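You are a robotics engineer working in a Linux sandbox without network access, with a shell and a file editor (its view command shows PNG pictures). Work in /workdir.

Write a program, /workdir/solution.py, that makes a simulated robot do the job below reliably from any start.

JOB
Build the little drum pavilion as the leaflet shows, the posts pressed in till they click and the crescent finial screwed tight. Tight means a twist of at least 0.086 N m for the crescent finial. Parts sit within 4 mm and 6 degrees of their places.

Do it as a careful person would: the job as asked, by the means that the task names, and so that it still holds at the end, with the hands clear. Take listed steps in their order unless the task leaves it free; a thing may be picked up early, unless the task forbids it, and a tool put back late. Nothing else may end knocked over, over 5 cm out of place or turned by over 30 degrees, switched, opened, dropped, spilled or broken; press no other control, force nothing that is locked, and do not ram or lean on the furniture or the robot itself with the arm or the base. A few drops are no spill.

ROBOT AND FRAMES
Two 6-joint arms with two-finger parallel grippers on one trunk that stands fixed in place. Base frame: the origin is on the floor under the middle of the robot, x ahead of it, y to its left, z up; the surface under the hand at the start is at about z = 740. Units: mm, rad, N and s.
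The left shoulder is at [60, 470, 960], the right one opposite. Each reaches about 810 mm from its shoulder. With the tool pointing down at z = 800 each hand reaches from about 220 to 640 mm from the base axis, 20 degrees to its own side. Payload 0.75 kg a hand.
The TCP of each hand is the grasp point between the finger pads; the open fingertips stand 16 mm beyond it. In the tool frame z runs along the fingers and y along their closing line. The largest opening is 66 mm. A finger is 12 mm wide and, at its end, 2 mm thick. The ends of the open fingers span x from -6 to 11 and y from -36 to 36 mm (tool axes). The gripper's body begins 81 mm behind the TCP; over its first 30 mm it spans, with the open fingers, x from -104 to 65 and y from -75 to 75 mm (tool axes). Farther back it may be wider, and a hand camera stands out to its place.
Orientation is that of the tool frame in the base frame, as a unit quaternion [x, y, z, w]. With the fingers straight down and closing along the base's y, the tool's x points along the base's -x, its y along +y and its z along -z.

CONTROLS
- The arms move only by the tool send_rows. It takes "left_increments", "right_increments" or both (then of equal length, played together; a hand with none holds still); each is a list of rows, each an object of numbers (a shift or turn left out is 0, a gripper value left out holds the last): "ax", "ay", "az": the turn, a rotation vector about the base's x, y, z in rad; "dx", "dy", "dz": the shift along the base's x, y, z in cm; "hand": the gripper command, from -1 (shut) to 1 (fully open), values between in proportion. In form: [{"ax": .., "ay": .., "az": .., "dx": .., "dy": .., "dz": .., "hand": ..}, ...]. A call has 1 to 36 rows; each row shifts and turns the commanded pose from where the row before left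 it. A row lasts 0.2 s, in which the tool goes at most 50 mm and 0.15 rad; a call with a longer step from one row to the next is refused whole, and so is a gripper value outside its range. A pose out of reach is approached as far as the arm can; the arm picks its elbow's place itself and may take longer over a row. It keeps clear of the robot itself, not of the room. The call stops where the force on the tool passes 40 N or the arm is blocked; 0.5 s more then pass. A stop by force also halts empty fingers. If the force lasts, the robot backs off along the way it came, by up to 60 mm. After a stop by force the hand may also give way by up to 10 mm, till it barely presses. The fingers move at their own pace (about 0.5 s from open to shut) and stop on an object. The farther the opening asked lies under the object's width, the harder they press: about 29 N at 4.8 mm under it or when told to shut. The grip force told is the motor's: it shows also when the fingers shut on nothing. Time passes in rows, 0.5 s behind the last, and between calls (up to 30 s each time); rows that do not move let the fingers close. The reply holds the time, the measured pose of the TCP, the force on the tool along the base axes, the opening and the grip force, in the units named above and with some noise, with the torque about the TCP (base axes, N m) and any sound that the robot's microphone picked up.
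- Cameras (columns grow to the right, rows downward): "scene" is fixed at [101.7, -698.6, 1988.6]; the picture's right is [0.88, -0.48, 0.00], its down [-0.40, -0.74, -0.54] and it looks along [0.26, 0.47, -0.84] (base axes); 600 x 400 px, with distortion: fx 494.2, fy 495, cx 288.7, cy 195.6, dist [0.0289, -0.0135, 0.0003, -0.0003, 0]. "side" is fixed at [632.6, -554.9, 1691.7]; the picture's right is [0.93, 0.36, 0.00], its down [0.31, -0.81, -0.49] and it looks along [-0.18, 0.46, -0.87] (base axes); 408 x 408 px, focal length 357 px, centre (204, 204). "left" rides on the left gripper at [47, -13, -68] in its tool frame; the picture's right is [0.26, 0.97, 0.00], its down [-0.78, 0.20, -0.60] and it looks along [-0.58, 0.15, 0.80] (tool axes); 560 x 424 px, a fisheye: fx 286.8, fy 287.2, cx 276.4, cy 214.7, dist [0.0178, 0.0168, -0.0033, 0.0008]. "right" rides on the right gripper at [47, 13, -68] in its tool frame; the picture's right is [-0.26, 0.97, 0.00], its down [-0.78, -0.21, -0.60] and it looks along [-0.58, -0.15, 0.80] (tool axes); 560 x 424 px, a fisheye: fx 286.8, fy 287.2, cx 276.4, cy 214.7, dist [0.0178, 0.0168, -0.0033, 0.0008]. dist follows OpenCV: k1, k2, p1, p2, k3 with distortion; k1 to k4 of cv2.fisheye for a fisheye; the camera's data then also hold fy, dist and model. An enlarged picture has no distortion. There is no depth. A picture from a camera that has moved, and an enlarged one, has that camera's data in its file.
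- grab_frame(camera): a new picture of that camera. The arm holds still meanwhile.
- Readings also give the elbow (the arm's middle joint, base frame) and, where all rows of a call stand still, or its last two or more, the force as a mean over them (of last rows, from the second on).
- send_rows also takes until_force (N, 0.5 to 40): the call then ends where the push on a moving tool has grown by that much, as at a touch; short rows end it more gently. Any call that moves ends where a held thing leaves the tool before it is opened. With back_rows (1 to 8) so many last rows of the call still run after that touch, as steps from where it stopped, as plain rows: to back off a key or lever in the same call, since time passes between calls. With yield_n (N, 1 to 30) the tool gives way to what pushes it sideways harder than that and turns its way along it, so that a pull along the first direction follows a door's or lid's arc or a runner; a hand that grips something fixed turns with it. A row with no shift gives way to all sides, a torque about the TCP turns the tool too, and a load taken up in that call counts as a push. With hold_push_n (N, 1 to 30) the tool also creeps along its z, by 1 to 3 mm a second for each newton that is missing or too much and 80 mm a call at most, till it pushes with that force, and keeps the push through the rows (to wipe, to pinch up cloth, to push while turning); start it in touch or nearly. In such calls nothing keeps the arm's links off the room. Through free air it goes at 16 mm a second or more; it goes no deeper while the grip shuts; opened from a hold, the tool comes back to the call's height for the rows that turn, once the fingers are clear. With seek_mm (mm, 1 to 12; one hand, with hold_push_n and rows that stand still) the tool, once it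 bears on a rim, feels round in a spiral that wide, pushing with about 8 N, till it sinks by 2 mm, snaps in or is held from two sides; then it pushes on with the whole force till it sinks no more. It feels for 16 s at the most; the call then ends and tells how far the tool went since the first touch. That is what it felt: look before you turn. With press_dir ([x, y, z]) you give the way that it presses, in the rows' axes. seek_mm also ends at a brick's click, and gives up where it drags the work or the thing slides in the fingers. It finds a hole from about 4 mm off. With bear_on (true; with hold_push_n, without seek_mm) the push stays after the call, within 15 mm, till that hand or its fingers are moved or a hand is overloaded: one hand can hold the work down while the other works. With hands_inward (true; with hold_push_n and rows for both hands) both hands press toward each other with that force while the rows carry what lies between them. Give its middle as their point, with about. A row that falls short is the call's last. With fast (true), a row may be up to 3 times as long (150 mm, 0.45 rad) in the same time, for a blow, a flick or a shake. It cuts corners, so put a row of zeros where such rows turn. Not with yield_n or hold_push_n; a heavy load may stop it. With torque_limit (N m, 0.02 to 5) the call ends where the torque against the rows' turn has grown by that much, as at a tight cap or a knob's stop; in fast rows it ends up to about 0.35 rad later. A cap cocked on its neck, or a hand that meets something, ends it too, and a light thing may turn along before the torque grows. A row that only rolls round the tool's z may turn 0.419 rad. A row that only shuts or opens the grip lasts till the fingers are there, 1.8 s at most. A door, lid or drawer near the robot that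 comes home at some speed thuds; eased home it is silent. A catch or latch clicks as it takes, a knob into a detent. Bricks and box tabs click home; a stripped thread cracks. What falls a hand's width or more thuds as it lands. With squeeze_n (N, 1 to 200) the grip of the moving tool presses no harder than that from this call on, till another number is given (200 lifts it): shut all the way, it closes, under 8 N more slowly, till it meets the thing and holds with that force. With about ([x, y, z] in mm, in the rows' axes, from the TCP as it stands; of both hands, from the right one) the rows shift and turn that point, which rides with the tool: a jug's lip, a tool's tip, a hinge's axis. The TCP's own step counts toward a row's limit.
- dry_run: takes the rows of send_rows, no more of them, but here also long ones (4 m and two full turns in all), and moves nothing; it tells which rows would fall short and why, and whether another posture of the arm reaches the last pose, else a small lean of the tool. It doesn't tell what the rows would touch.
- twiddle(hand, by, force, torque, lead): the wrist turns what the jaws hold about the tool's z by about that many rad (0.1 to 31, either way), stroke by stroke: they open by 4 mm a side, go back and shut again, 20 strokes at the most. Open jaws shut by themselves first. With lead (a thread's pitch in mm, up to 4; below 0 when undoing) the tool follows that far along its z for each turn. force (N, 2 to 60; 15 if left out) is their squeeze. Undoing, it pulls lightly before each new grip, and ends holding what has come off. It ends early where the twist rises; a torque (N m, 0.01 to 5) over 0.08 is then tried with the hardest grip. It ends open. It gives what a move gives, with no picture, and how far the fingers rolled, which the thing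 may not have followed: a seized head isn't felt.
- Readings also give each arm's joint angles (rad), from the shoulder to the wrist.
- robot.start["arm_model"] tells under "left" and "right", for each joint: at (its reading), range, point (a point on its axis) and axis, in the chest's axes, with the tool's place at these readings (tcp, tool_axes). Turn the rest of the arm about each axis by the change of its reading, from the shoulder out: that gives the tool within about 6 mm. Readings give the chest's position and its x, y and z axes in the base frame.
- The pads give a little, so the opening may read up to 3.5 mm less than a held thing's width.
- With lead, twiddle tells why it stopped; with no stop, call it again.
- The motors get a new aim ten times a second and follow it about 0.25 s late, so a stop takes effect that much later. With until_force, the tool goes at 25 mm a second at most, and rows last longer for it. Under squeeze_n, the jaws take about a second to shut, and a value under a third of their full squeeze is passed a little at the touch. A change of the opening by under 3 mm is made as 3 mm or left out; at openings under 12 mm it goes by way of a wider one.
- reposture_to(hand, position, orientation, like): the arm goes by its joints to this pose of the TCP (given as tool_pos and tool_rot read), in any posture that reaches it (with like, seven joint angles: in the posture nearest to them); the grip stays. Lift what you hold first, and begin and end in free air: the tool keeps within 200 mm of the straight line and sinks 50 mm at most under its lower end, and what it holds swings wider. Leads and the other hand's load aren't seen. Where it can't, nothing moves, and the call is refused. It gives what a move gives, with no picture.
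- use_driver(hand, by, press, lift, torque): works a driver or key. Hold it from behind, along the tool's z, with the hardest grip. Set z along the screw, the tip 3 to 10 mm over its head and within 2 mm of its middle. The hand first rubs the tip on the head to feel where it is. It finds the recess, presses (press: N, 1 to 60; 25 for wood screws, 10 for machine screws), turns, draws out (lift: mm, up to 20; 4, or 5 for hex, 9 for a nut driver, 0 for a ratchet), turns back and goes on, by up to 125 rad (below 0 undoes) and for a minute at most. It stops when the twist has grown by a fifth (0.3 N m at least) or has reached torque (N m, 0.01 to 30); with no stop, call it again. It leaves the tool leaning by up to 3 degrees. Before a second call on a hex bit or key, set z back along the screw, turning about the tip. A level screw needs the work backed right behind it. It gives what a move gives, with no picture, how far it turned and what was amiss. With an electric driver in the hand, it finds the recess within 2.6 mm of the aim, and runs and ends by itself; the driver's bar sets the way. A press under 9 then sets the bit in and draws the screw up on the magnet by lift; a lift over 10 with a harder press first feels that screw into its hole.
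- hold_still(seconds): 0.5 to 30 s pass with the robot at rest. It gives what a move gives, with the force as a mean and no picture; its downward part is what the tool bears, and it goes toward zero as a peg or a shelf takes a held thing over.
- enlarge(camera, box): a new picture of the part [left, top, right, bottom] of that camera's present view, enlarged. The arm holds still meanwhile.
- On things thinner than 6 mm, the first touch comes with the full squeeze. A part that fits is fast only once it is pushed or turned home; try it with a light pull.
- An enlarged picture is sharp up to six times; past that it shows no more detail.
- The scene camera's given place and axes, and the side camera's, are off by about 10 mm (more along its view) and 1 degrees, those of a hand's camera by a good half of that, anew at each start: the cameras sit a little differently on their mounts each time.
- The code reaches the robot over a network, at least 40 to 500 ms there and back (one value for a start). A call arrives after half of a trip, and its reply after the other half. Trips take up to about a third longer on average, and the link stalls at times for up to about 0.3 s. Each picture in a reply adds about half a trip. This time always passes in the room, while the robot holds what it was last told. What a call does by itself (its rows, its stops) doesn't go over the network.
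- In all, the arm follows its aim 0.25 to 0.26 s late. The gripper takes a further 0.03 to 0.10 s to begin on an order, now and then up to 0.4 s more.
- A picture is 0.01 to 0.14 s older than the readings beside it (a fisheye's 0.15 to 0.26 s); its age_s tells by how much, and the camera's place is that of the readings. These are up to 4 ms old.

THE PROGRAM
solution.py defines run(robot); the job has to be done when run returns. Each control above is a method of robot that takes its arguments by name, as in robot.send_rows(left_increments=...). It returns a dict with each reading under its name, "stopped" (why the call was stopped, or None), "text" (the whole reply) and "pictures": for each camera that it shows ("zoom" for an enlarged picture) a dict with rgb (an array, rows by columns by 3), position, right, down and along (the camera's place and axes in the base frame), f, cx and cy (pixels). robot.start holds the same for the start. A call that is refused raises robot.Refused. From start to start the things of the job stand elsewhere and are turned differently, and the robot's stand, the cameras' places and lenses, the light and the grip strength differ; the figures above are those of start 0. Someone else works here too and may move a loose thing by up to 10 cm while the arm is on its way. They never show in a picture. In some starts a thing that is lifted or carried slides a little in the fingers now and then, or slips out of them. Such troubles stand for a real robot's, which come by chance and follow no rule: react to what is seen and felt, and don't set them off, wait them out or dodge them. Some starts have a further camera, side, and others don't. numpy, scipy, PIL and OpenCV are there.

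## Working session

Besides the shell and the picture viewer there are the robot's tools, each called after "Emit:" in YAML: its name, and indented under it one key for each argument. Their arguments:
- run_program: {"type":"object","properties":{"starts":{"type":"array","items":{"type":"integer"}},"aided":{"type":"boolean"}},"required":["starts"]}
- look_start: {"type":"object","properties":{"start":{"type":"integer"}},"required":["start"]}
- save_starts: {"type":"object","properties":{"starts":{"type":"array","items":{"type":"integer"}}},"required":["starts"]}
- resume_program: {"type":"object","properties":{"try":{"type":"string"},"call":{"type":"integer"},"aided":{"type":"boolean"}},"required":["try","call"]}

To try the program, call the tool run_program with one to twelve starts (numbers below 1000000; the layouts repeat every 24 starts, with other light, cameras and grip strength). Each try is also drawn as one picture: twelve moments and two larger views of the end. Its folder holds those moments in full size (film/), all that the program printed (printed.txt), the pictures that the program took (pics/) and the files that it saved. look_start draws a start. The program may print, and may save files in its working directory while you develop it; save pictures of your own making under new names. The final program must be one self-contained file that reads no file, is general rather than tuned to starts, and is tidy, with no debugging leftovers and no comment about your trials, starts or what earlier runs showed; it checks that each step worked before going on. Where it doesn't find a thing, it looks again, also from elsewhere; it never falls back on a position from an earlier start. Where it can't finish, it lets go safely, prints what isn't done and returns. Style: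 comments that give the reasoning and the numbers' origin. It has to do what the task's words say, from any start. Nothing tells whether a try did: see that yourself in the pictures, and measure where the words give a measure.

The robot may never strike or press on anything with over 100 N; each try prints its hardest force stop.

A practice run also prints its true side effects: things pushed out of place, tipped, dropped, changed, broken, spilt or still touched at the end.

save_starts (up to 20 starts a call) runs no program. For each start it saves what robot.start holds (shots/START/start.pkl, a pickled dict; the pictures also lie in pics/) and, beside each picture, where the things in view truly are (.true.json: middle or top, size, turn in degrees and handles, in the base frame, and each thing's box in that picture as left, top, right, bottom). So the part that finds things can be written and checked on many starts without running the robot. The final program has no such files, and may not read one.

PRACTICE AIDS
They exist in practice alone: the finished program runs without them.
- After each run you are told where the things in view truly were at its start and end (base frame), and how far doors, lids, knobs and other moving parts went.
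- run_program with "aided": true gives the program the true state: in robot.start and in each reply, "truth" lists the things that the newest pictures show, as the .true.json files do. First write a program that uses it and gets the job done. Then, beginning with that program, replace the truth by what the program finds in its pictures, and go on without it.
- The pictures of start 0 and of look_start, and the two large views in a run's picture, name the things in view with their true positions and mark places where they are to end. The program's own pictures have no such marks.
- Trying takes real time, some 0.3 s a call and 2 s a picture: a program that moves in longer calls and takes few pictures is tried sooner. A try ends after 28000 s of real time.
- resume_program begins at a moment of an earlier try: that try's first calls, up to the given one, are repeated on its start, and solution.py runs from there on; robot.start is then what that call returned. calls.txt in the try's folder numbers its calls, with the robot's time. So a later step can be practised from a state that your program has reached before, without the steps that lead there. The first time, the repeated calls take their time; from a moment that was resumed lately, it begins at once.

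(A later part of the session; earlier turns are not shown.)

Emit:
run_program:
  starts: [0,7,15,18]
  aided: true

```text
start 0: the program ran to its end; ended at 2237 s after 1226 calls; force stops 0; side effects: none; picture: runs/028_start0/film.png
truly, at the start (base frame, mm): drum stand base middle [420.0, -99.0, 753.0], turned 165.0 degrees; drum cradle middle [506.0, 283.0, 783.0], turned -80.0 degrees; drum cradle middle [516.0, 223.0, 783.0], turned -80.0 degrees; little drum middle [419.0, 442.0, 767.0], turned 17.0 degrees; front plaque middle [414.0, 120.0, 768.0], turned -80.0 degrees; drum beater middle [526.0, 159.0, 785.0], turned -80.0 degrees; drum beater middle [535.0, 110.0, 785.0], turned -80.0 degrees; roof beam middle [352.0, -380.0, 754.0], turned -90.0 degrees; roof beam middle [404.0, -380.0, 754.0], turned -90.0 degrees; little roof middle [567.0, -380.0, 794.0], turned -90.0 degrees; little dome middle [429.0, -242.0, 758.0], turned -168.0 degrees; dark post middle [601.0, 304.0, 819.0], turned -80.0 degrees; dark post middle [610.0, 249.0, 819.0], turned -80.0 degrees; dark post middle [619.0, 195.0, 819.0], turned -80.0 degrees; dark post middle [628.0, 141.0, 819.0], turned -80.0 degrees; crescent finial middle [452.0, -392.0, 765.0], turned 115.0 degrees
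truly, at the end (base frame, mm): drum stand base middle [397.0, 29.0, 753.0], turned -96.0 degrees; drum cradle middle [395.0, 6.0, 787.0], turned -96.0 degrees; drum cradle middle [400.0, 51.0, 787.0], turned -96.0 degrees; little drum middle [397.0, 29.0, 835.0], turned -96.0 degrees; front plaque middle [338.0, 34.0, 772.0], turned -96.0 degrees; drum beater middle [350.0, 129.0, 789.0], turned -127.0 degrees; drum beater middle [328.0, -63.0, 789.0], turned -141.0 degrees; roof beam middle [361.0, 33.0, 885.0], turned -97.0 degrees; roof beam middle [432.0, 25.0, 885.0], turned -96.0 degrees; little roof middle [397.0, 28.0, 930.0], turned -97.0 degrees; little dome middle [397.0, 27.0, 954.0], turned -165.0 degrees; dark post middle [369.0, 107.0, 821.0], turned -126.0 degrees; dark post middle [440.0, 100.0, 821.0], turned 146.0 degrees; dark post middle [353.0, -42.0, 821.0], turned 176.0 degrees; dark post middle [425.0, -49.0, 821.0], turned -139.0 degrees; crescent finial middle [397.0, 28.0, 984.0], turned -125.0 degrees
99 put in a cradle: the cradle isn't where it was
183 put in a cradle: the cradle isn't where it was
271 put in a drum: the drum isn't where it was
425 put in a beater: the beater sits askew
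454 put in a beater: the beater sits askew
483 put in a beater: the beater sits askew
653 put in a beam: the beam isn't where it was
831 put in a dome: the dome doesn't go in
869 put in a dome: the dome doesn't go in
919 put in a dome: the dome doesn't go in
1209 the finial is tight: 0.24 N m
1214 plaque True False [ 0.2 -1.0  1.8  1.7  0.5 -4.1]
1217 beater True True [ 0.1 -0.0 -0.7 -0.3  0.6  0.0]
1220 beater True False [-7.0  5.3  0.4 -1.0 -0.3  0.7]
1224 roof True True [ 0.3  0.0 -1.6 -1.0 -0.1 -0.0]

start 7: the program ran to its end; ended at 1740 s after 1033 calls; force stops 0; side effects: none; picture: runs/028_start7/film.png
truly, at the start (base frame, mm): drum stand base middle [539.0, -31.0, 753.0], turned 19.0 degrees; drum cradle middle [551.0, 335.0, 783.0], turned -90.0 degrees; drum cradle middle [550.0, 275.0, 783.0], turned -90.0 degrees; little drum middle [453.0, 368.0, 775.0], turned -155.0 degrees; front plaque middle [432.0, 191.0, 768.0], turned -90.0 degrees; drum beater middle [550.0, 210.0, 785.0], turned -90.0 degrees; drum beater middle [549.0, 160.0, 785.0], turned -90.0 degrees; roof beam middle [402.0, -330.0, 754.0], turned -90.0 degrees; roof beam middle [454.0, -330.0, 754.0], turned -90.0 degrees; little roof middle [617.0, -330.0, 794.0], turned -90.0 degrees; little dome middle [430.0, -196.0, 759.0], turned 110.0 degrees; dark post middle [648.0, 339.0, 819.0], turned -90.0 degrees; dark post middle [648.0, 284.0, 819.0], turned -90.0 degrees; dark post middle [647.0, 229.0, 819.0], turned -90.0 degrees; dark post middle [647.0, 174.0, 819.0], turned -90.0 degrees; crescent finial middle [508.0, -316.0, 765.0], turned -173.0 degrees
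truly, at the end (base frame, mm): drum stand base middle [438.0, -15.0, 753.0], turned -92.0 degrees; drum cradle middle [440.0, 7.0, 787.0], turned -92.0 degrees; drum cradle middle [438.0, -38.0, 787.0], turned -92.0 degrees; little drum middle [439.0, -15.0, 835.0], turned 88.0 degrees; front plaque middle [379.0, -14.0, 772.0], turned -92.0 degrees; drum beater middle [385.0, 81.0, 789.0], turned -120.0 degrees; drum beater middle [378.0, -115.0, 789.0], turned -145.0 degrees; roof beam middle [403.0, -13.0, 885.0], turned -93.0 degrees; roof beam middle [474.0, -17.0, 885.0], turned -93.0 degrees; little roof middle [438.0, -16.0, 930.0], turned -94.0 degrees; little dome middle [439.0, -16.0, 954.0], turned 109.0 degrees; dark post middle [405.0, 61.0, 821.0], turned -122.0 degrees; dark post middle [477.0, 59.0, 821.0], turned 148.0 degrees; dark post middle [400.0, -89.0, 821.0], turned -122.0 degrees; dark post middle [472.0, -91.0, 821.0], turned -121.0 degrees; crescent finial middle [438.0, -16.0, 984.0], turned -118.0 degrees
86 set the base in reach: the left arm doesn't reach
333 put in a beater: the beater sits askew
362 put in a beater: the beater sits askew
391 put in a beater: the beater sits askew
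649 put in a dome: the dome needs another grip
1018 the finial is tight: 0.21 N m
1023 plaque True True [0.0 0.0 0.0 0.7 0.0 0.1]
1025 beater True False [-9.7 -2.3  0.4  0.2 -1.5  0.5]
1027 beater True False [-9.2  2.2 -2.4 -0.3 -1.2  0.4]
1031 roof True True [-0.0 -0.2 -1.6 -1.4 -0.0 -0.1]

start 15: the program ran to its end; ended at 1337 s after 835 calls; force stops 0; side effects: none; picture: runs/028_start15/film.png
truly, at the start (base frame, mm): drum stand base middle [447.0, 15.0, 753.0], turned -90.0 degrees; drum cradle middle [500.0, 383.0, 783.0], turned -87.0 degrees; drum cradle middle [503.0, 323.0, 783.0], turned -87.0 degrees; little drum middle [329.0, 368.0, 774.0], turned 111.0 degrees; front plaque middle [390.0, 232.0, 768.0], turned -87.0 degrees; drum beater middle [506.0, 258.0, 785.0], turned -87.0 degrees; drum beater middle [509.0, 208.0, 785.0], turned -87.0 degrees; roof beam middle [343.0, -287.0, 754.0], turned -89.0 degrees; roof beam middle [395.0, -286.0, 754.0], turned -89.0 degrees; little roof middle [558.0, -282.0, 794.0], turned -89.0 degrees; little dome middle [447.0, -235.0, 761.0], turned -89.0 degrees; dark post middle [597.0, 393.0, 819.0], turned -87.0 degrees; dark post middle [600.0, 338.0, 819.0], turned -87.0 degrees; dark post middle [603.0, 283.0, 819.0], turned -87.0 degrees; dark post middle [606.0, 228.0, 819.0], turned -87.0 degrees; crescent finial middle [455.0, -290.0, 765.0], turned -65.0 degrees
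truly, at the end (base frame, mm): drum stand base middle [392.0, 17.0, 753.0], turned -88.0 degrees; drum cradle middle [392.0, 40.0, 787.0], turned -88.0 degrees; drum cradle middle [393.0, -6.0, 787.0], turned -88.0 degrees; little drum middle [393.0, 16.0, 835.0], turned 92.0 degrees; front plaque middle [333.0, 17.0, 772.0], turned -88.0 degrees; drum beater middle [334.0, 110.0, 789.0], turned -103.0 degrees; drum beater middle [336.0, -82.0, 789.0], turned -118.0 degrees; roof beam middle [428.0, 18.0, 885.0], turned 91.0 degrees; roof beam middle [356.0, 17.0, 885.0], turned -89.0 degrees; little roof middle [392.0, 18.0, 930.0], turned -90.0 degrees; little dome middle [392.0, 17.0, 954.0], turned -89.0 degrees; dark post middle [354.0, 91.0, 821.0], turned -118.0 degrees; dark post middle [426.0, 93.0, 821.0], turned -135.0 degrees; dark post middle [358.0, -59.0, 821.0], turned -179.0 degrees; dark post middle [430.0, -57.0, 821.0], turned -149.0 degrees; crescent finial middle [392.0, 18.0, 984.0], turned -109.0 degrees
231 put in a beater: the beater sits askew
499 put in a roof: the right arm was stopped: stopped in row 8 (right hand): the held thing left the tool; the commanded pose is now the measured one
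821 the finial is tight: 0.18 N m
826 plaque True True [ 0.2  0.0  0.1 -0.9 -0.1 -0.1]
828 beater True True [ 0.1 -0.1 -0.9 -0.3  0.6  0.2]
830 beater True False [-8.8  4.4  0.8 -0.5 -0.9  0.4]
833 roof True True [-0.0  0.1 -1.7  0.6 -0.1 -0.1]

start 18: the program ran to its end; ended at 1586 s after 1056 calls; force stops 0; side effects: none; picture: runs/028_start18/film.png
truly, at the start (base frame, mm): drum stand base middle [491.0, 0.0, 753.0], turned -103.0 degrees; drum cradle middle [568.0, 375.0, 783.0], turned -88.0 degrees; drum cradle middle [570.0, 315.0, 783.0], turned -88.0 degrees; little drum middle [456.0, 346.0, 774.0], turned -88.0 degrees; front plaque middle [455.0, 226.0, 768.0], turned -88.0 degrees; drum beater middle [572.0, 250.0, 785.0], turned -88.0 degrees; drum beater middle [573.0, 200.0, 785.0], turned -88.0 degrees; roof beam middle [390.0, -287.0, 754.0], turned -92.0 degrees; roof beam middle [442.0, -289.0, 754.0], turned -92.0 degrees; little roof middle [632.0, -292.0, 794.0], turned 78.0 degrees; little dome middle [497.0, -201.0, 761.0], turned -22.0 degrees; dark post middle [665.0, 383.0, 819.0], turned -88.0 degrees; dark post middle [667.0, 328.0, 819.0], turned -88.0 degrees; dark post middle [669.0, 273.0, 819.0], turned -88.0 degrees; dark post middle [670.0, 218.0, 819.0], turned -88.0 degrees; crescent finial middle [501.0, -292.0, 765.0], turned -90.0 degrees
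truly, at the end (base frame, mm): drum stand base middle [447.0, 9.0, 753.0], turned -94.0 degrees; drum cradle middle [449.0, 32.0, 787.0], turned -94.0 degrees; drum cradle middle [446.0, -14.0, 787.0], turned -94.0 degrees; little drum middle [447.0, 9.0, 835.0], turned -94.0 degrees; front plaque middle [387.0, 12.0, 772.0], turned -94.0 degrees; drum beater middle [397.0, 107.0, 789.0], turned -110.0 degrees; drum beater middle [381.0, -86.0, 789.0], turned -139.0 degrees; roof beam middle [482.0, 6.0, 885.0], turned 86.0 degrees; roof beam middle [411.0, 12.0, 885.0], turned -94.0 degrees; little roof middle [447.0, 10.0, 930.0], turned 85.0 degrees; little dome middle [448.0, 10.0, 954.0], turned 82.0 degrees; dark post middle [416.0, 86.0, 821.0], turned -124.0 degrees; dark post middle [488.0, 81.0, 821.0], turned 147.0 degrees; dark post middle [406.0, -64.0, 821.0], turned -123.0 degrees; dark post middle [477.0, -69.0, 821.0], turned -124.0 degrees; crescent finial middle [447.0, 10.0, 984.0], turned -133.0 degrees
221 put in a beater: the beater sits askew
251 put in a beater: the beater sits askew
280 put in a beater: the beater sits askew
308 put in a beater: the beater sits askew
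382 put in a beater: the beater sits askew
622 put in a roof: the right arm was stopped: stopped in row 7 (right hand): the held thing left the tool; the commanded pose is now the measured one
1039 the finial is tight: 0.26 N m
1044 plaque True True [ 3.0  0.1 -0.0  0.4  0.3  0.0]
1047 beater True True [-0.2 -0.0  0.4  0.4  1.1 -0.1]
1050 beater True False [-9.4  5.6  1.6 -0.9 -1.3  0.4]
1054 roof True True [ 0.1  0.1 -1.5  1.6 -0.3 -0.0]
```

```bash
cd /workdir && ls && wc -l src/*.py dev/*.py && cat mk.sh && ls runs | tail -20
```

```text
dev
mk.sh
old
pics
runs
shots
solution.py
src
start0
summ.py
tmp
v.sh
   181 src/a_geometry.py
    61 src/b_kinematics.py
   257 src/c_vision.py
    83 src/d_belief.py
   187 src/e_parts.py
   190 src/f_arm.py
   173 src/g_bench.py
    83 src/h_finder.py
   186 src/i_handling.py
   277 src/k_job.py
    28 dev/a1.py
    29 dev/a10.py
     8 dev/a11.py
    24 dev/a12.py
    27 dev/a13.py
    27 dev/a14.py
    23 dev/a2.py
    40 dev/a3.py
    22 dev/a4.py
    43 dev/a5.py
    10 dev/a6.py
    14 dev/a7.py
     5 dev/a8.py
     4 dev/a9.py
    37 dev/aid.py
    47 dev/base.py
    44 dev/cal.py
     1 dev/ck.py
    27 dev/e1.py
    44 dev/e2.py
    26 dev/e3.py
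    16 dev/e4.py
     4 dev/ed.py
    15 dev/errs.py
    51 dev/geo.py
    62 dev/lib0.py
    55 dev/lib1.py
    11 dev/m1.py
    18 dev/meas.py
    15 dev/mont.py
     5 dev/res.py
     6 dev/sel.py
    82 dev/shim.py
    43 dev/t1.py
    17 dev/t2.py
    24 dev/t3.py
    36 dev/t4.py
    21 dev/t5.py
     9 dev/tilt.py
     7 dev/tr.py
  2705 total
#!/bin/bash
# mk.sh            -> final file;  mk.sh shim [aid t1 ...] -> with dev additions
cd /workdir
python3 - "$@" <<'PY'
import glob,sys
s='\n\n'.join(open(f).read() for f in sorted(glob.glob('src/[a-y]_*.py')))
for n in sys.argv[1:]: s+='\n'+open(f'dev/{n}.py').read()
compile(s,'solution.py','exec'); open('solution.py','w').write(s)
PY
015_start8
016_start2
016_start4
016_start8
017_start2
017_start8
018_start8
019_start8
020_start8
021_start8
022_start8
023_start8
024_start8
025_start8
026_start8
027_start8
028_start0
028_start15
028_start18
028_start7
```

```bash
cd /workdir && cat src/a_geometry.py src/b_kinematics.py src/e_parts.py
```

```text
from contextlib import suppress
from functools import cached_property, lru_cache, partial
from itertools import product

import cv2
import numpy as np
from scipy.spatial import ConvexHull
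from scipy.spatial.transform import Rotation

# ---------------------------------------------------------------------------
# Poses and solids (mm and rad; a pose is a 4 x 4 matrix)
# ---------------------------------------------------------------------------
DEG = np.pi / 180
UP = np.array([0.0, 0.0, 1.0])
inv, norm = np.linalg.inv, np.linalg.norm


def frame(turn=(0, 0, 0), shift=(0, 0, 0)):
    pose = np.eye(4)
    pose[:3, :3] = cv2.Rodrigues(np.array(turn, float))[0]
    pose[:3, 3] = shift
    return pose


def at(x=0.0, y=0.0, z=0.0, yaw=0.0):
    return frame((0, 0, yaw), (x, y, z))


def nudge(step):
    """The pose for six numbers: a rotation vector and a shift."""
    return frame(step[:3], step[3:])


def six(pose):
    return np.r_[Rotation.from_matrix(pose[:3, :3]).as_rotvec(), pose[:3, 3]]


def apply(pose, points):
    return np.asarray(points, float) @ pose[:3, :3].T + pose[:3, 3]


def unit(v):
    return v / (norm(v, axis=-1, keepdims=True) + 1e-12)


def wrap(angle):
    return (angle + np.pi) % (2 * np.pi) - np.pi


def yaw_of(pose):
    return np.arctan2(pose[1, 0], pose[0, 0])


def lean_of(pose):
    return np.arccos(np.clip(pose[2, 2], -1, 1))


def between(a, b, share):
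    """The pose that share of the straight way from a to b."""
    pose = frame(six(b @ inv(a))[:3] * share) @ a
    pose[:3, 3] = a[:3, 3] + share * (b[:3, 3] - a[:3, 3])
    return pose


def spread(turn, shift):
    """A pose's covariance from standard deviations in degrees and mm."""
    return np.diag(np.r_[np.ones(3) * turn * DEG, np.ones(3) * shift] ** 2)


class Solid:
    """A convex body. Its tone tells how its outline differs from what lies behind it."""

    def __init__(self, points, tone=None):
        self.points, self.tone = np.array(points, float), tone
        hull = ConvexHull(self.points)
        self.planes = np.unique(hull.equations.round(5), axis=0)
        face, side = np.nonzero(hull.neighbors > np.arange(len(hull.neighbors))[:, None])
        normals = np.stack([hull.equations[face, :3], hull.equations[hull.neighbors[face, side], :3]], 1)
        ends = np.stack([hull.simplices[face, (side + 1) % 3], hull.simplices[face, (side + 2) % 3]], 1)
        bent = norm(normals[:, 0] - normals[:, 1], axis=1) > 1e-4
        self.edges, self.normals = self.points[ends[bent]], normals[bent]
        self.middle = self.points.mean(0)
        self.radius = norm(self.points - self.middle, axis=1).max()

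    def moved(self, pose):
        return Solid(apply(pose, self.points), self.tone)

    def outline(self, eye):
        """The edges between a face that the eye sees and one that it doesn't."""
        seen = np.einsum("ekj,ej->ek", self.normals, eye - self.edges[:, 0]) > 0
        return self.edges[seen[:, 0] != seen[:, 1]]

    def gap(self, points):
        """About how far each point lies outside (below 0: inside)."""
        return (points @ self.planes[:, :3].T + self.planes[:, 3]).max(-1)

    def entry(self, eye, points, margin):
        """Where the rays from the eye enter the swollen body (1 is at the point; inf: they miss)."""
        rate = (points - eye) @ self.planes[:, :3].T + 1e-12
        cut = (margin - self.planes[:, 3] - self.planes[:, :3] @ eye) / rate
        first = np.where(rate < 0, cut, -np.inf).max(1)
        last = np.where(rate > 0, cut, np.inf).min(1)
        return np.where((first < last) & (last > 0), first, np.inf)


class Rim:
    """A closed line on a flat face, such as the mouth of a hole, seen only from the face's side."""

    def __init__(self, points, tone, normal=UP):
        points = np.array(points, float)
        self.edges = np.stack([points, np.roll(points, 1, 0)], 1)
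        self.middle, self.tone, self.normal = points.mean(0), tone, np.array(normal, float)
        swollen = points + 1.2 * unit(points - self.middle)
        self.patch = Solid(np.vstack([swollen, swollen - self.normal]), tone)

    def outline(self, eye):
        return self.edges if unit(eye - self.middle) @ self.normal > 0.12 else self.edges[:0]


class Shape:
    def __init__(self, solids, rims=()):
        self.solids, self.rims = list(solids), list(rims)
        self.points = np.vstack([solid.points for solid in self.solids])
        self.middle = (self.points.min(0) + self.points.max(0)) / 2
        self.radius = norm(self.points - self.middle, axis=1).max()
        self.coarseness = np.clip(self.radius / 15, 3, 8)  # how far off it may be and still be recognised

    def joined(self, other, pose):
        return Shape(self.solids + [solid.moved(pose) for solid in other.solids], self.rims)

    def gap(self, points):
        return np.min([solid.gap(points) for solid in self.solids], 0)

    @cached_property
    def corners(self):
        return thinned(self.points)

    @cached_property
    def cloud(self):
        """Points along all edges."""
        edges = np.vstack([solid.edges for solid in self.solids])
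        return thinned(np.vstack([self.points] + [np.linspace(a, b, int(norm(b - a) / 4) + 2) for a, b in edges]))


def thinned(points):
    return points[np.unique(np.floor(points / 4), axis=0, return_index=True)[1]]


def clearance(shape, pose, obstacles, enough=30.0):
    """The least distance to any (shape, pose). Convex bodies come closest at an edge or a corner."""
    back = inv(pose)
    for other, place in obstacles:
        local = back @ place
        if shape.gap(apply(local, other.middle)) - other.radius < enough:
            enough = min(enough, shape.gap(apply(local, other.cloud)).min(),
                         other.gap(apply(inv(local), shape.corners)).min())
    return enough


def rectangle(length, width, z, x=0.0, y=0.0):
    return [(x + a * length / 2, y + b * width / 2, z) for a, b in ((1, 1), (-1, 1), (-1, -1), (1, -1))]


def circle(radius, z, x=0.0, y=0.0, sides=24):
    angles = np.arange(sides) * 2 * np.pi / sides
    return [(x + radius * np.cos(a), y + radius * np.sin(a), z) for a in angles]


def block(length, width, foot, top, x=0.0, y=0.0, tone=None):
    return Solid(rectangle(length, width, foot, x, y) + rectangle(length, width, top, x, y), tone)


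def bevelled(length, width, foot, top, tone, bevel=0.6):
    """A block with its edges broken."""
    rings = [rectangle(length - 2 * a, width - 2 * b, z) for a, b, c in bevel * (1 - np.eye(3)) for z in (foot + c, top - c)]
    return Solid(np.vstack(rings), tone)


def turned(profile, tone=None):
    """A convex piece of lathe work from (radius, height) pairs."""
    return Solid([point for radius, z in profile for point in circle(radius, z)], tone)
# ---------------------------------------------------------------------------
# The arms' kinematics (lengths as in robot.start["arm_model"], less its locked third joint)
# ---------------------------------------------------------------------------
HANDS = ("left", "right")
SIDE = {"left": 1, "right": -1}
OTHER = {"left": "right", "right": "left"}
SHOULDER = {hand: np.array([60.0, 470.0 * SIDE[hand], 960.0]) for hand in HANDS}
CRANK, UPPER_ARM, FOREARM, WRIST = 59.55, 300.0, 300.0, 199.75
JOINT_LOW = np.array([-3.054, -1.815, 0.035, -3.054, -1.832, -3.054])
JOINT_HIGH = np.array([3.054, 1.221, 3.106, 3.054, 2.199, 3.054])
# Where a hand's camera is meant to sit in the tool frame.
MOUNT = {"left": frame((-0.5442, -0.4184, 1.2642), (47.4, -12.6, -67.9)),
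         "right": frame((-0.4479, -0.5824, 1.7600), (47.4, 12.6, -67.9))}


def links(hand, q):
    """The frames of the six joints, and last the tool's."""
    side = SIDE[hand]
    frames = [frame((0, 0, -side * q[0]), SHOULDER[hand])]
    for turn, shift in (((0, q[1], 0), (0, 0, 0)), ((0, q[2] - np.pi / 2, 0), (CRANK, 0, UPPER_ARM)),
                        ((-side * q[3], 0, 0), (FOREARM, 0, 0)), ((0, q[4], 0), (0, 0, 0)),
                        ((-side * q[5], 0, 0), (0, 0, 0)), ((0, np.pi / 2, 0), (WRIST, 0, 0))):
        frames.append(frames[-1] @ frame(turn, shift))
    return frames


def forward(hand, q):
    return links(hand, q)[-1]


def jacobian(hand, q):
    """The tool's turn (rows 0 to 2) and shift along the base's axes for each joint."""
    frames, side = links(hand, q), SIDE[hand]
    axes = np.array([sign * f[:3, k] for f, k, sign in zip(frames, (2, 1, 1, 0, 1, 0), (-side, 1, 1, -side, 1, -side))])
    return np.vstack([axes.T, np.cross(axes, [frames[-1][:3, 3] - f[:3, 3] for f in frames[:6]]).T])


def inverse(hand, pose, near=None):
    """Joint angles for a tool pose, elbow up (None: too far). The wrist is bent down, or is the one closer to near."""
    side = SIDE[hand]
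    wrist = pose[:3, 3] - WRIST * pose[:3, 2] - SHOULDER[hand]
    upper, crank, span = np.hypot(CRANK, UPPER_ARM), np.arctan2(CRANK, UPPER_ARM), norm(wrist)
    if not 30 < span < upper + FOREARM:
        return None
    heading = np.arctan2(wrist[1], wrist[0])
    raised = np.arccos((upper ** 2 + span ** 2 - FOREARM ** 2) / (2 * upper * span))
    shoulder = np.arccos(wrist[2] / span) - raised - crank
    elbow = np.pi - np.arccos((upper ** 2 + FOREARM ** 2 - span ** 2) / (2 * upper * FOREARM)) + crank
    forearm = frame((0, 0, heading)) @ frame((0, shoulder + elbow - np.pi / 2, 0))
    m = (inv(forearm) @ pose @ frame((0, -np.pi / 2, 0)))[:3, :3]
    q = np.array([-side * heading, shoulder, elbow, -side * np.arctan2(m[1, 0], -m[2, 0]),
                  np.arccos(np.clip(m[0, 0], -1, 1)), -side * np.arctan2(m[0, 1], m[0, 2])])
    if near is None:
        return q
    flipped = np.r_[q[:3], wrap(q[3] + np.pi), -q[4], wrap(q[5] + np.pi)]
    return min((q, flipped), key=lambda option: abs(option[3] - near[3]))


def pointing(heading, tilt, point=(0, 0, 0)):
    """A tool pose with the fingers tilted from straight down toward the heading, closing across it."""
    return at(*point, heading) @ frame((0, np.pi - tilt, 0))
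# ---------------------------------------------------------------------------
# The kit and the hand, as measured from close-up pictures
# ---------------------------------------------------------------------------
TABLE = 740.0
TRAY_TOP, BASE_TOP = TABLE + 8, TABLE + 26
PAD = np.array([3.6, 0.0, 16.0])  # the middle of a fingertip's edge, in the tool frame
WIDE_OPEN = 66.0
BOTH = (1, -1)


@lru_cache(None)
def finger_shape(opening):
    """The fingers taper and toe in, so that their very tips meet."""
    corners = [(-1.37, -0.1, 16), (8.59, -0.1, 16), (-1.37, 1.5, 16), (8.59, 1.69, 16),
               (-26.4, 6.9, -54), (22.5, 6.9, -54), (-26.4, 30, -54), (22.5, 32.8, -54)]
    return Shape(Solid([(x, s * (opening / 2 + y), z) for x, y, z in corners], "dark") for s in BOTH)


@lru_cache(None)
def hand_shape(hand, opening):
    carriages = [block(44, 30, -75, -54, y=s * (opening / 2 + 20), tone="dark") for s in BOTH]
    body = [block(46, 150, -98, -73, tone="dark"), block(70, 72, -228, -98, x=-5, tone="dark"),
            block(76, 46, -140, -92, x=-68, tone="dark"), block(36, 32, -98, -58, 50, -14 * SIDE[hand], "dark")]
    return Shape(finger_shape(opening).solids + carriages + body)


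FOREARM_SHAPE = Shape([block(FOREARM + 40, 64, -28, 28, x=-FOREARM / 2, tone="dark")])
FURNITURE = [(Shape([block(400, 1240, 780, 860)]), np.eye(4)),  # the plate that the arms stand on, with their margin
             (Shape([block(1000, 1800, TABLE - 40, TABLE, x=700)]), np.eye(4))]
UPRIGHT, LYING, ON_ITS_SIDE = np.eye(4), frame((0, np.pi / 2, 0)), frame((np.pi / 2, 0, 0))


class Kind:
    """A sort of part. Its frame has z up as it is built in.

    twins: in how many turns about z it looks the same (0: it is round).
    rests: the ways it can lie; wobble: by how many degrees it may lean then, as on a tray's edge.
    grips: points to pinch; headings: the ways the hand may face there; width: what the fingers close on.
    deep: how far the fingertips reach past the point; spare: how much wider they open, in all.
    depth: how far it sinks from the first touch to its seat.
    """

    def __init__(self, name, shape, twins, rests=(UPRIGHT,), wobble=2.0, grips=(), headings=(), width=0, deep=0,
                 spare=0, depth=0):
        self.name, self.shape, self.twins, self.rests, self.wobble = name, shape, twins, rests, wobble
        self.grips, self.headings = grips, np.array(headings) * DEG
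        self.width, self.deep, self.opening, self.depth = width, deep, min(round(width + spare), WIDE_OPEN), depth


ANY_WAY = range(0, 360, 15)

# The base's frame is in the middle of its top; its front, with the plaque's slot, is toward -y.
BASE = Kind("base", Shape(
    [block(220, 144, -14, 0), block(226, 150, -26, -14)],
    [Rim(circle(5.15, 0, 75 * a, 36 * b), "dark") for a, b in product(BOTH, BOTH)]
    + [Rim(circle(3.77, 0, 98 * s, -60), "dark") for s in BOTH]
    + [Rim(rectangle(11.4, 57.5, 0, 23 * s), "dark") for s in BOTH]
    + [Rim(rectangle(81.7, 4.4, 0, 0, -59), "dark"), Rim(rectangle(219.8, 143.8, 0), "any")]),
    twins=1, wobble=0.05, grips=[(0, 0, -4)], headings=(90, 270), width=34.6, deep=4, spare=6)
CRADLE = Kind("cradle", Shape(
    [bevelled(10, 56, 0, 21.2, "dark")]
    + [bevelled(10, 8, -26, 39.1, "dark").moved(frame((s * np.pi / 4, 0, 0), (0, 0, 39.5))) for s in BOTH]),
    twins=2, grips=[(0, 0, 39.5)], headings=(90, 270), width=10, deep=4, spare=14, depth=14)
DRUM = Kind("drum", Shape(
    [turned([(radius, s * z) for radius, z in ((26.6, 29.5), (25.9, 35.3)) for s in BOTH], "red").moved(LYING)]
    + [turned([(25.9, s * 35.6), (24.4, s * 46.5)], "any").moved(LYING) for s in BOTH]),
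    twins=2, wobble=4, grips=[(0, 0, 0)], headings=(0, 180), width=53, deep=9, spare=13, depth=3)
PLAQUE = Kind("plaque", Shape([block(80, 3, 0, 40, tone="green")]),
              twins=2, grips=[(x, 0, 34) for x in (0, -15, 15, -30, 30)], headings=(0, 180), width=3, deep=5, spare=9,
              depth=14)
BEATER = Kind("beater", Shape(
    [turned([(3, 0), (3, 55)], "any"), turned([(4, 55), (7, 57.8), (7, 70.9), (3.9, 74)], "any")]),
    twins=0, grips=[(0, 0, 64.5)], headings=ANY_WAY, width=14, deep=6, spare=14, depth=14)
POST = Kind("post", Shape(
    [turned([(4.5, 0), (4.5, 13)], "dark"), turned([(6.92, 13), (6.92, 125)], "dark"),
     turned([(3.5, 125), (3.5, 132.7), (1.8, 136)], "dark")]),
    twins=0, grips=[(0, 0, z) for z in (75, 90, 105)], headings=ANY_WAY, width=14, deep=8, spare=16,
    depth=13)
BEAM = Kind("beam", Shape([bevelled(180, 16, 0, 13.3, "any")], [Rim(circle(4.4, 13.3, 75 * s), "dark") for s in BOTH]),
            twins=2, grips=[(0, 0, 7.5)], headings=(0, 180), width=16, deep=3, spare=12, depth=11)
ROOF = Kind("roof", Shape(
    [block(190, 104, 0, 7), Solid(rectangle(208, 123.6, 7) + rectangle(208, 123.6, 10) + rectangle(40, 38, 39.6), "green"),
     block(33.4, 33.4, 39.6, 56.6, tone="red"), turned([(2.4, 56.6), (2.4, 92)], "any")]),
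    twins=2, grips=[(0, 0, 50)], headings=(0, 90, 180, 270), width=34, deep=5, spare=20, depth=7)
DOME = Kind("dome", Shape(
    [turned([(16.1, 0), (16.1, 4.6)], "gold"),
     turned([(17.7, 4.6), (18.8, 7), (19.5, 11), (18.6, 16), (14.7, 21), (10.6, 24.5), (7, 27)], "gold")],
    [Rim(circle(3.3, 27), "dark")]),
    twins=0, wobble=12, grips=[(0, 0, 11.5)], headings=ANY_WAY, width=36, deep=6, spare=17, depth=35.4)
CRESCENT = [[(radius * np.sin(share * end), 1.6 * s, z - radius * np.cos(share * end))
             for radius, z, end in ((11, 26, 139 * DEG), (8.8, 29.3, 124 * DEG)) for s in BOTH]
            for share in np.linspace(-1, 1, 11)]
FINIAL = Kind("finial", Shape(
    [Solid(circle(9, 0, sides=12) + circle(9, 12, sides=12) + circle(2, 16.5, sides=12), "gold")]
    + [Solid(a + b, "gold") for a, b in zip(CRESCENT, CRESCENT[1:])]),
    twins=2, grips=[(0, 0, 8)], headings=(15, 45, 135, 165, 195, 225, 315, 345), width=17.4, deep=3, spare=14,
    depth=4)
SPUN_FINIAL = Shape([turned([(8.85, 0), (8.85, 12), (2, 16.5)], "gold"), turned([(4, 16.5), (11, 24), (10, 34)])])

# A tray's frame is in the middle of its top, with y away from the robot.
TRAY = Kind("tray", Shape([block(250, 310, -8, 0)], [Rim(rectangle(250, 310, 0), "pale")]), twins=2, wobble=0.05)
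RACKS = Kind("tray with the racks", Shape(
    TRAY.shape.solids + [block(100, 20, 0, 12, 60, -100), block(204, 77, 0, 11, 1, 17.5), block(201, 32, 0, 16, -6.5, 115)],
    TRAY.shape.rims), twins=1, wobble=0.05)
RACKED = ([(PLAQUE, at(60, -100))] + [(CRADLE, at(x, 17.5)) for x in (-25, -85)]
          + [(BEATER, at(x, 17.5)) for x in (90, 40)] + [(POST, at(x, 115, 3)) for x in (75, 20, -35, -90)])
CHOCKS = at(-60, -96, 26.6)  # where the drum can't roll


class Thing:
    """One part or tray. Its pose is kept relative to its carrier: an arm, another thing, or None for the room."""

    def __init__(self, belief, kind, carrier=None, pose=np.eye(4)):
        self.belief, self.kind, self.shape, self.carrier = belief, kind, kind.shape, carrier
        self.where = belief.add(pose, spread((1.5, 1.5, 1), (1.5, 1.5, 0.3)))  # the play in a rack
        self.lost = carrier is None

    def place(self):
        return (self.carrier.place() if self.carrier else Place()).then(self.where)

    @property
    def pose(self):
        return self.place().pose

    @property
    def known(self):
        return not self.lost and (not isinstance(self.carrier, Thing) or self.carrier.known)

    @property
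    def corners(self):
        return apply(self.pose, self.shape.corners)

    def in_room(self, covariance, pose):
        """A covariance along the room's axes and about the thing's middle, put into its own frame."""
        change = adjoint(inv(pose) @ at(*apply(pose, self.kind.shape.middle)))
        return change @ covariance @ change.T

    def slack(self):
        """The covariance of what may happen to it unnoticed. Between the fingers it can only swivel and slide."""
        if self.carrier is None:
            wobble = self.kind.wobble / 2
            return self.in_room(spread((wobble, wobble, 3), (4, 4, min(wobble, 1))), self.pose)
        if isinstance(self.carrier, Thing):
            return spread(3, 2)
        pads = adjoint(inv(self.where.value) @ at(*PAD) @ at(z=-5))
        return pads @ spread((1.5, 4, 1.5), (3, 0.6, 3)) @ pads.T

    def hang_on(self, carrier):
        self.belief.rehang(self.where, carrier.place() if carrier else Place(), self.place())
        self.carrier = carrier

    def lose(self):
        self.hang_on(None)
        self.lost = True


class Seat:
    """Where a part belongs on its carrier.

    sights: points of the carrier that the cameras need to see while the part is lined up.
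    aside: how far the part is pressed sideways at the end, so that it rests against a wall of its hole.
    """

    def __init__(self, kind, carrier, local, sights=None, aside=(0, 0, 0)):
        self.kind, self.carrier, self.local, self.aside, self.thing = kind, carrier, local, aside, None
        self.sights = sights or apply(local, circle(12, kind.depth + 2, sides=6) + [(0, 0, kind.depth + 20)])

    @property
    def pose(self):
        return self.carrier.pose @ self.local

    @property
    def points(self):
        return apply(self.carrier.pose, self.sights)


def leaflet(base, roof):
    """The seats in the leaflet's order."""
    lantern = circle(26, 42, sides=4) + [(0, 0, z) for z in (94, 98, 102)]
    return ([Seat(CRADLE, base, at(23 * s, 0, -14)) for s in BOTH]
            + [Seat(DRUM, base, at(0, 0, 69.5)), Seat(PLAQUE, base, at(0, -59, -14), aside=(0, -2, 0))]
            # A beater is top-heavy and its hole is wide: it only stays upright with its foot in a corner.
            + [Seat(BEATER, base, at(98 * s, -60, -14), aside=(2.5, 2.5, 0)) for s in BOTH]
            + [Seat(POST, base, at(75 * a, 36 * b, -13)) for a, b in product(BOTH, BOTH)]
            + [Seat(BEAM, base, at(0, 36 * s, 112), list(product((84, -84), [36 * s], (3, 125, 130)))) for s in BOTH]
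            + [Seat(ROOF, base, at(0, 0, 117.8), list(product((92, -92), (46, -46), (3, 110)))),
               Seat(DOME, roof, at(0, 0, 56.6), lantern), Seat(FINIAL, roof, at(0, 0, 88), lantern)])
```

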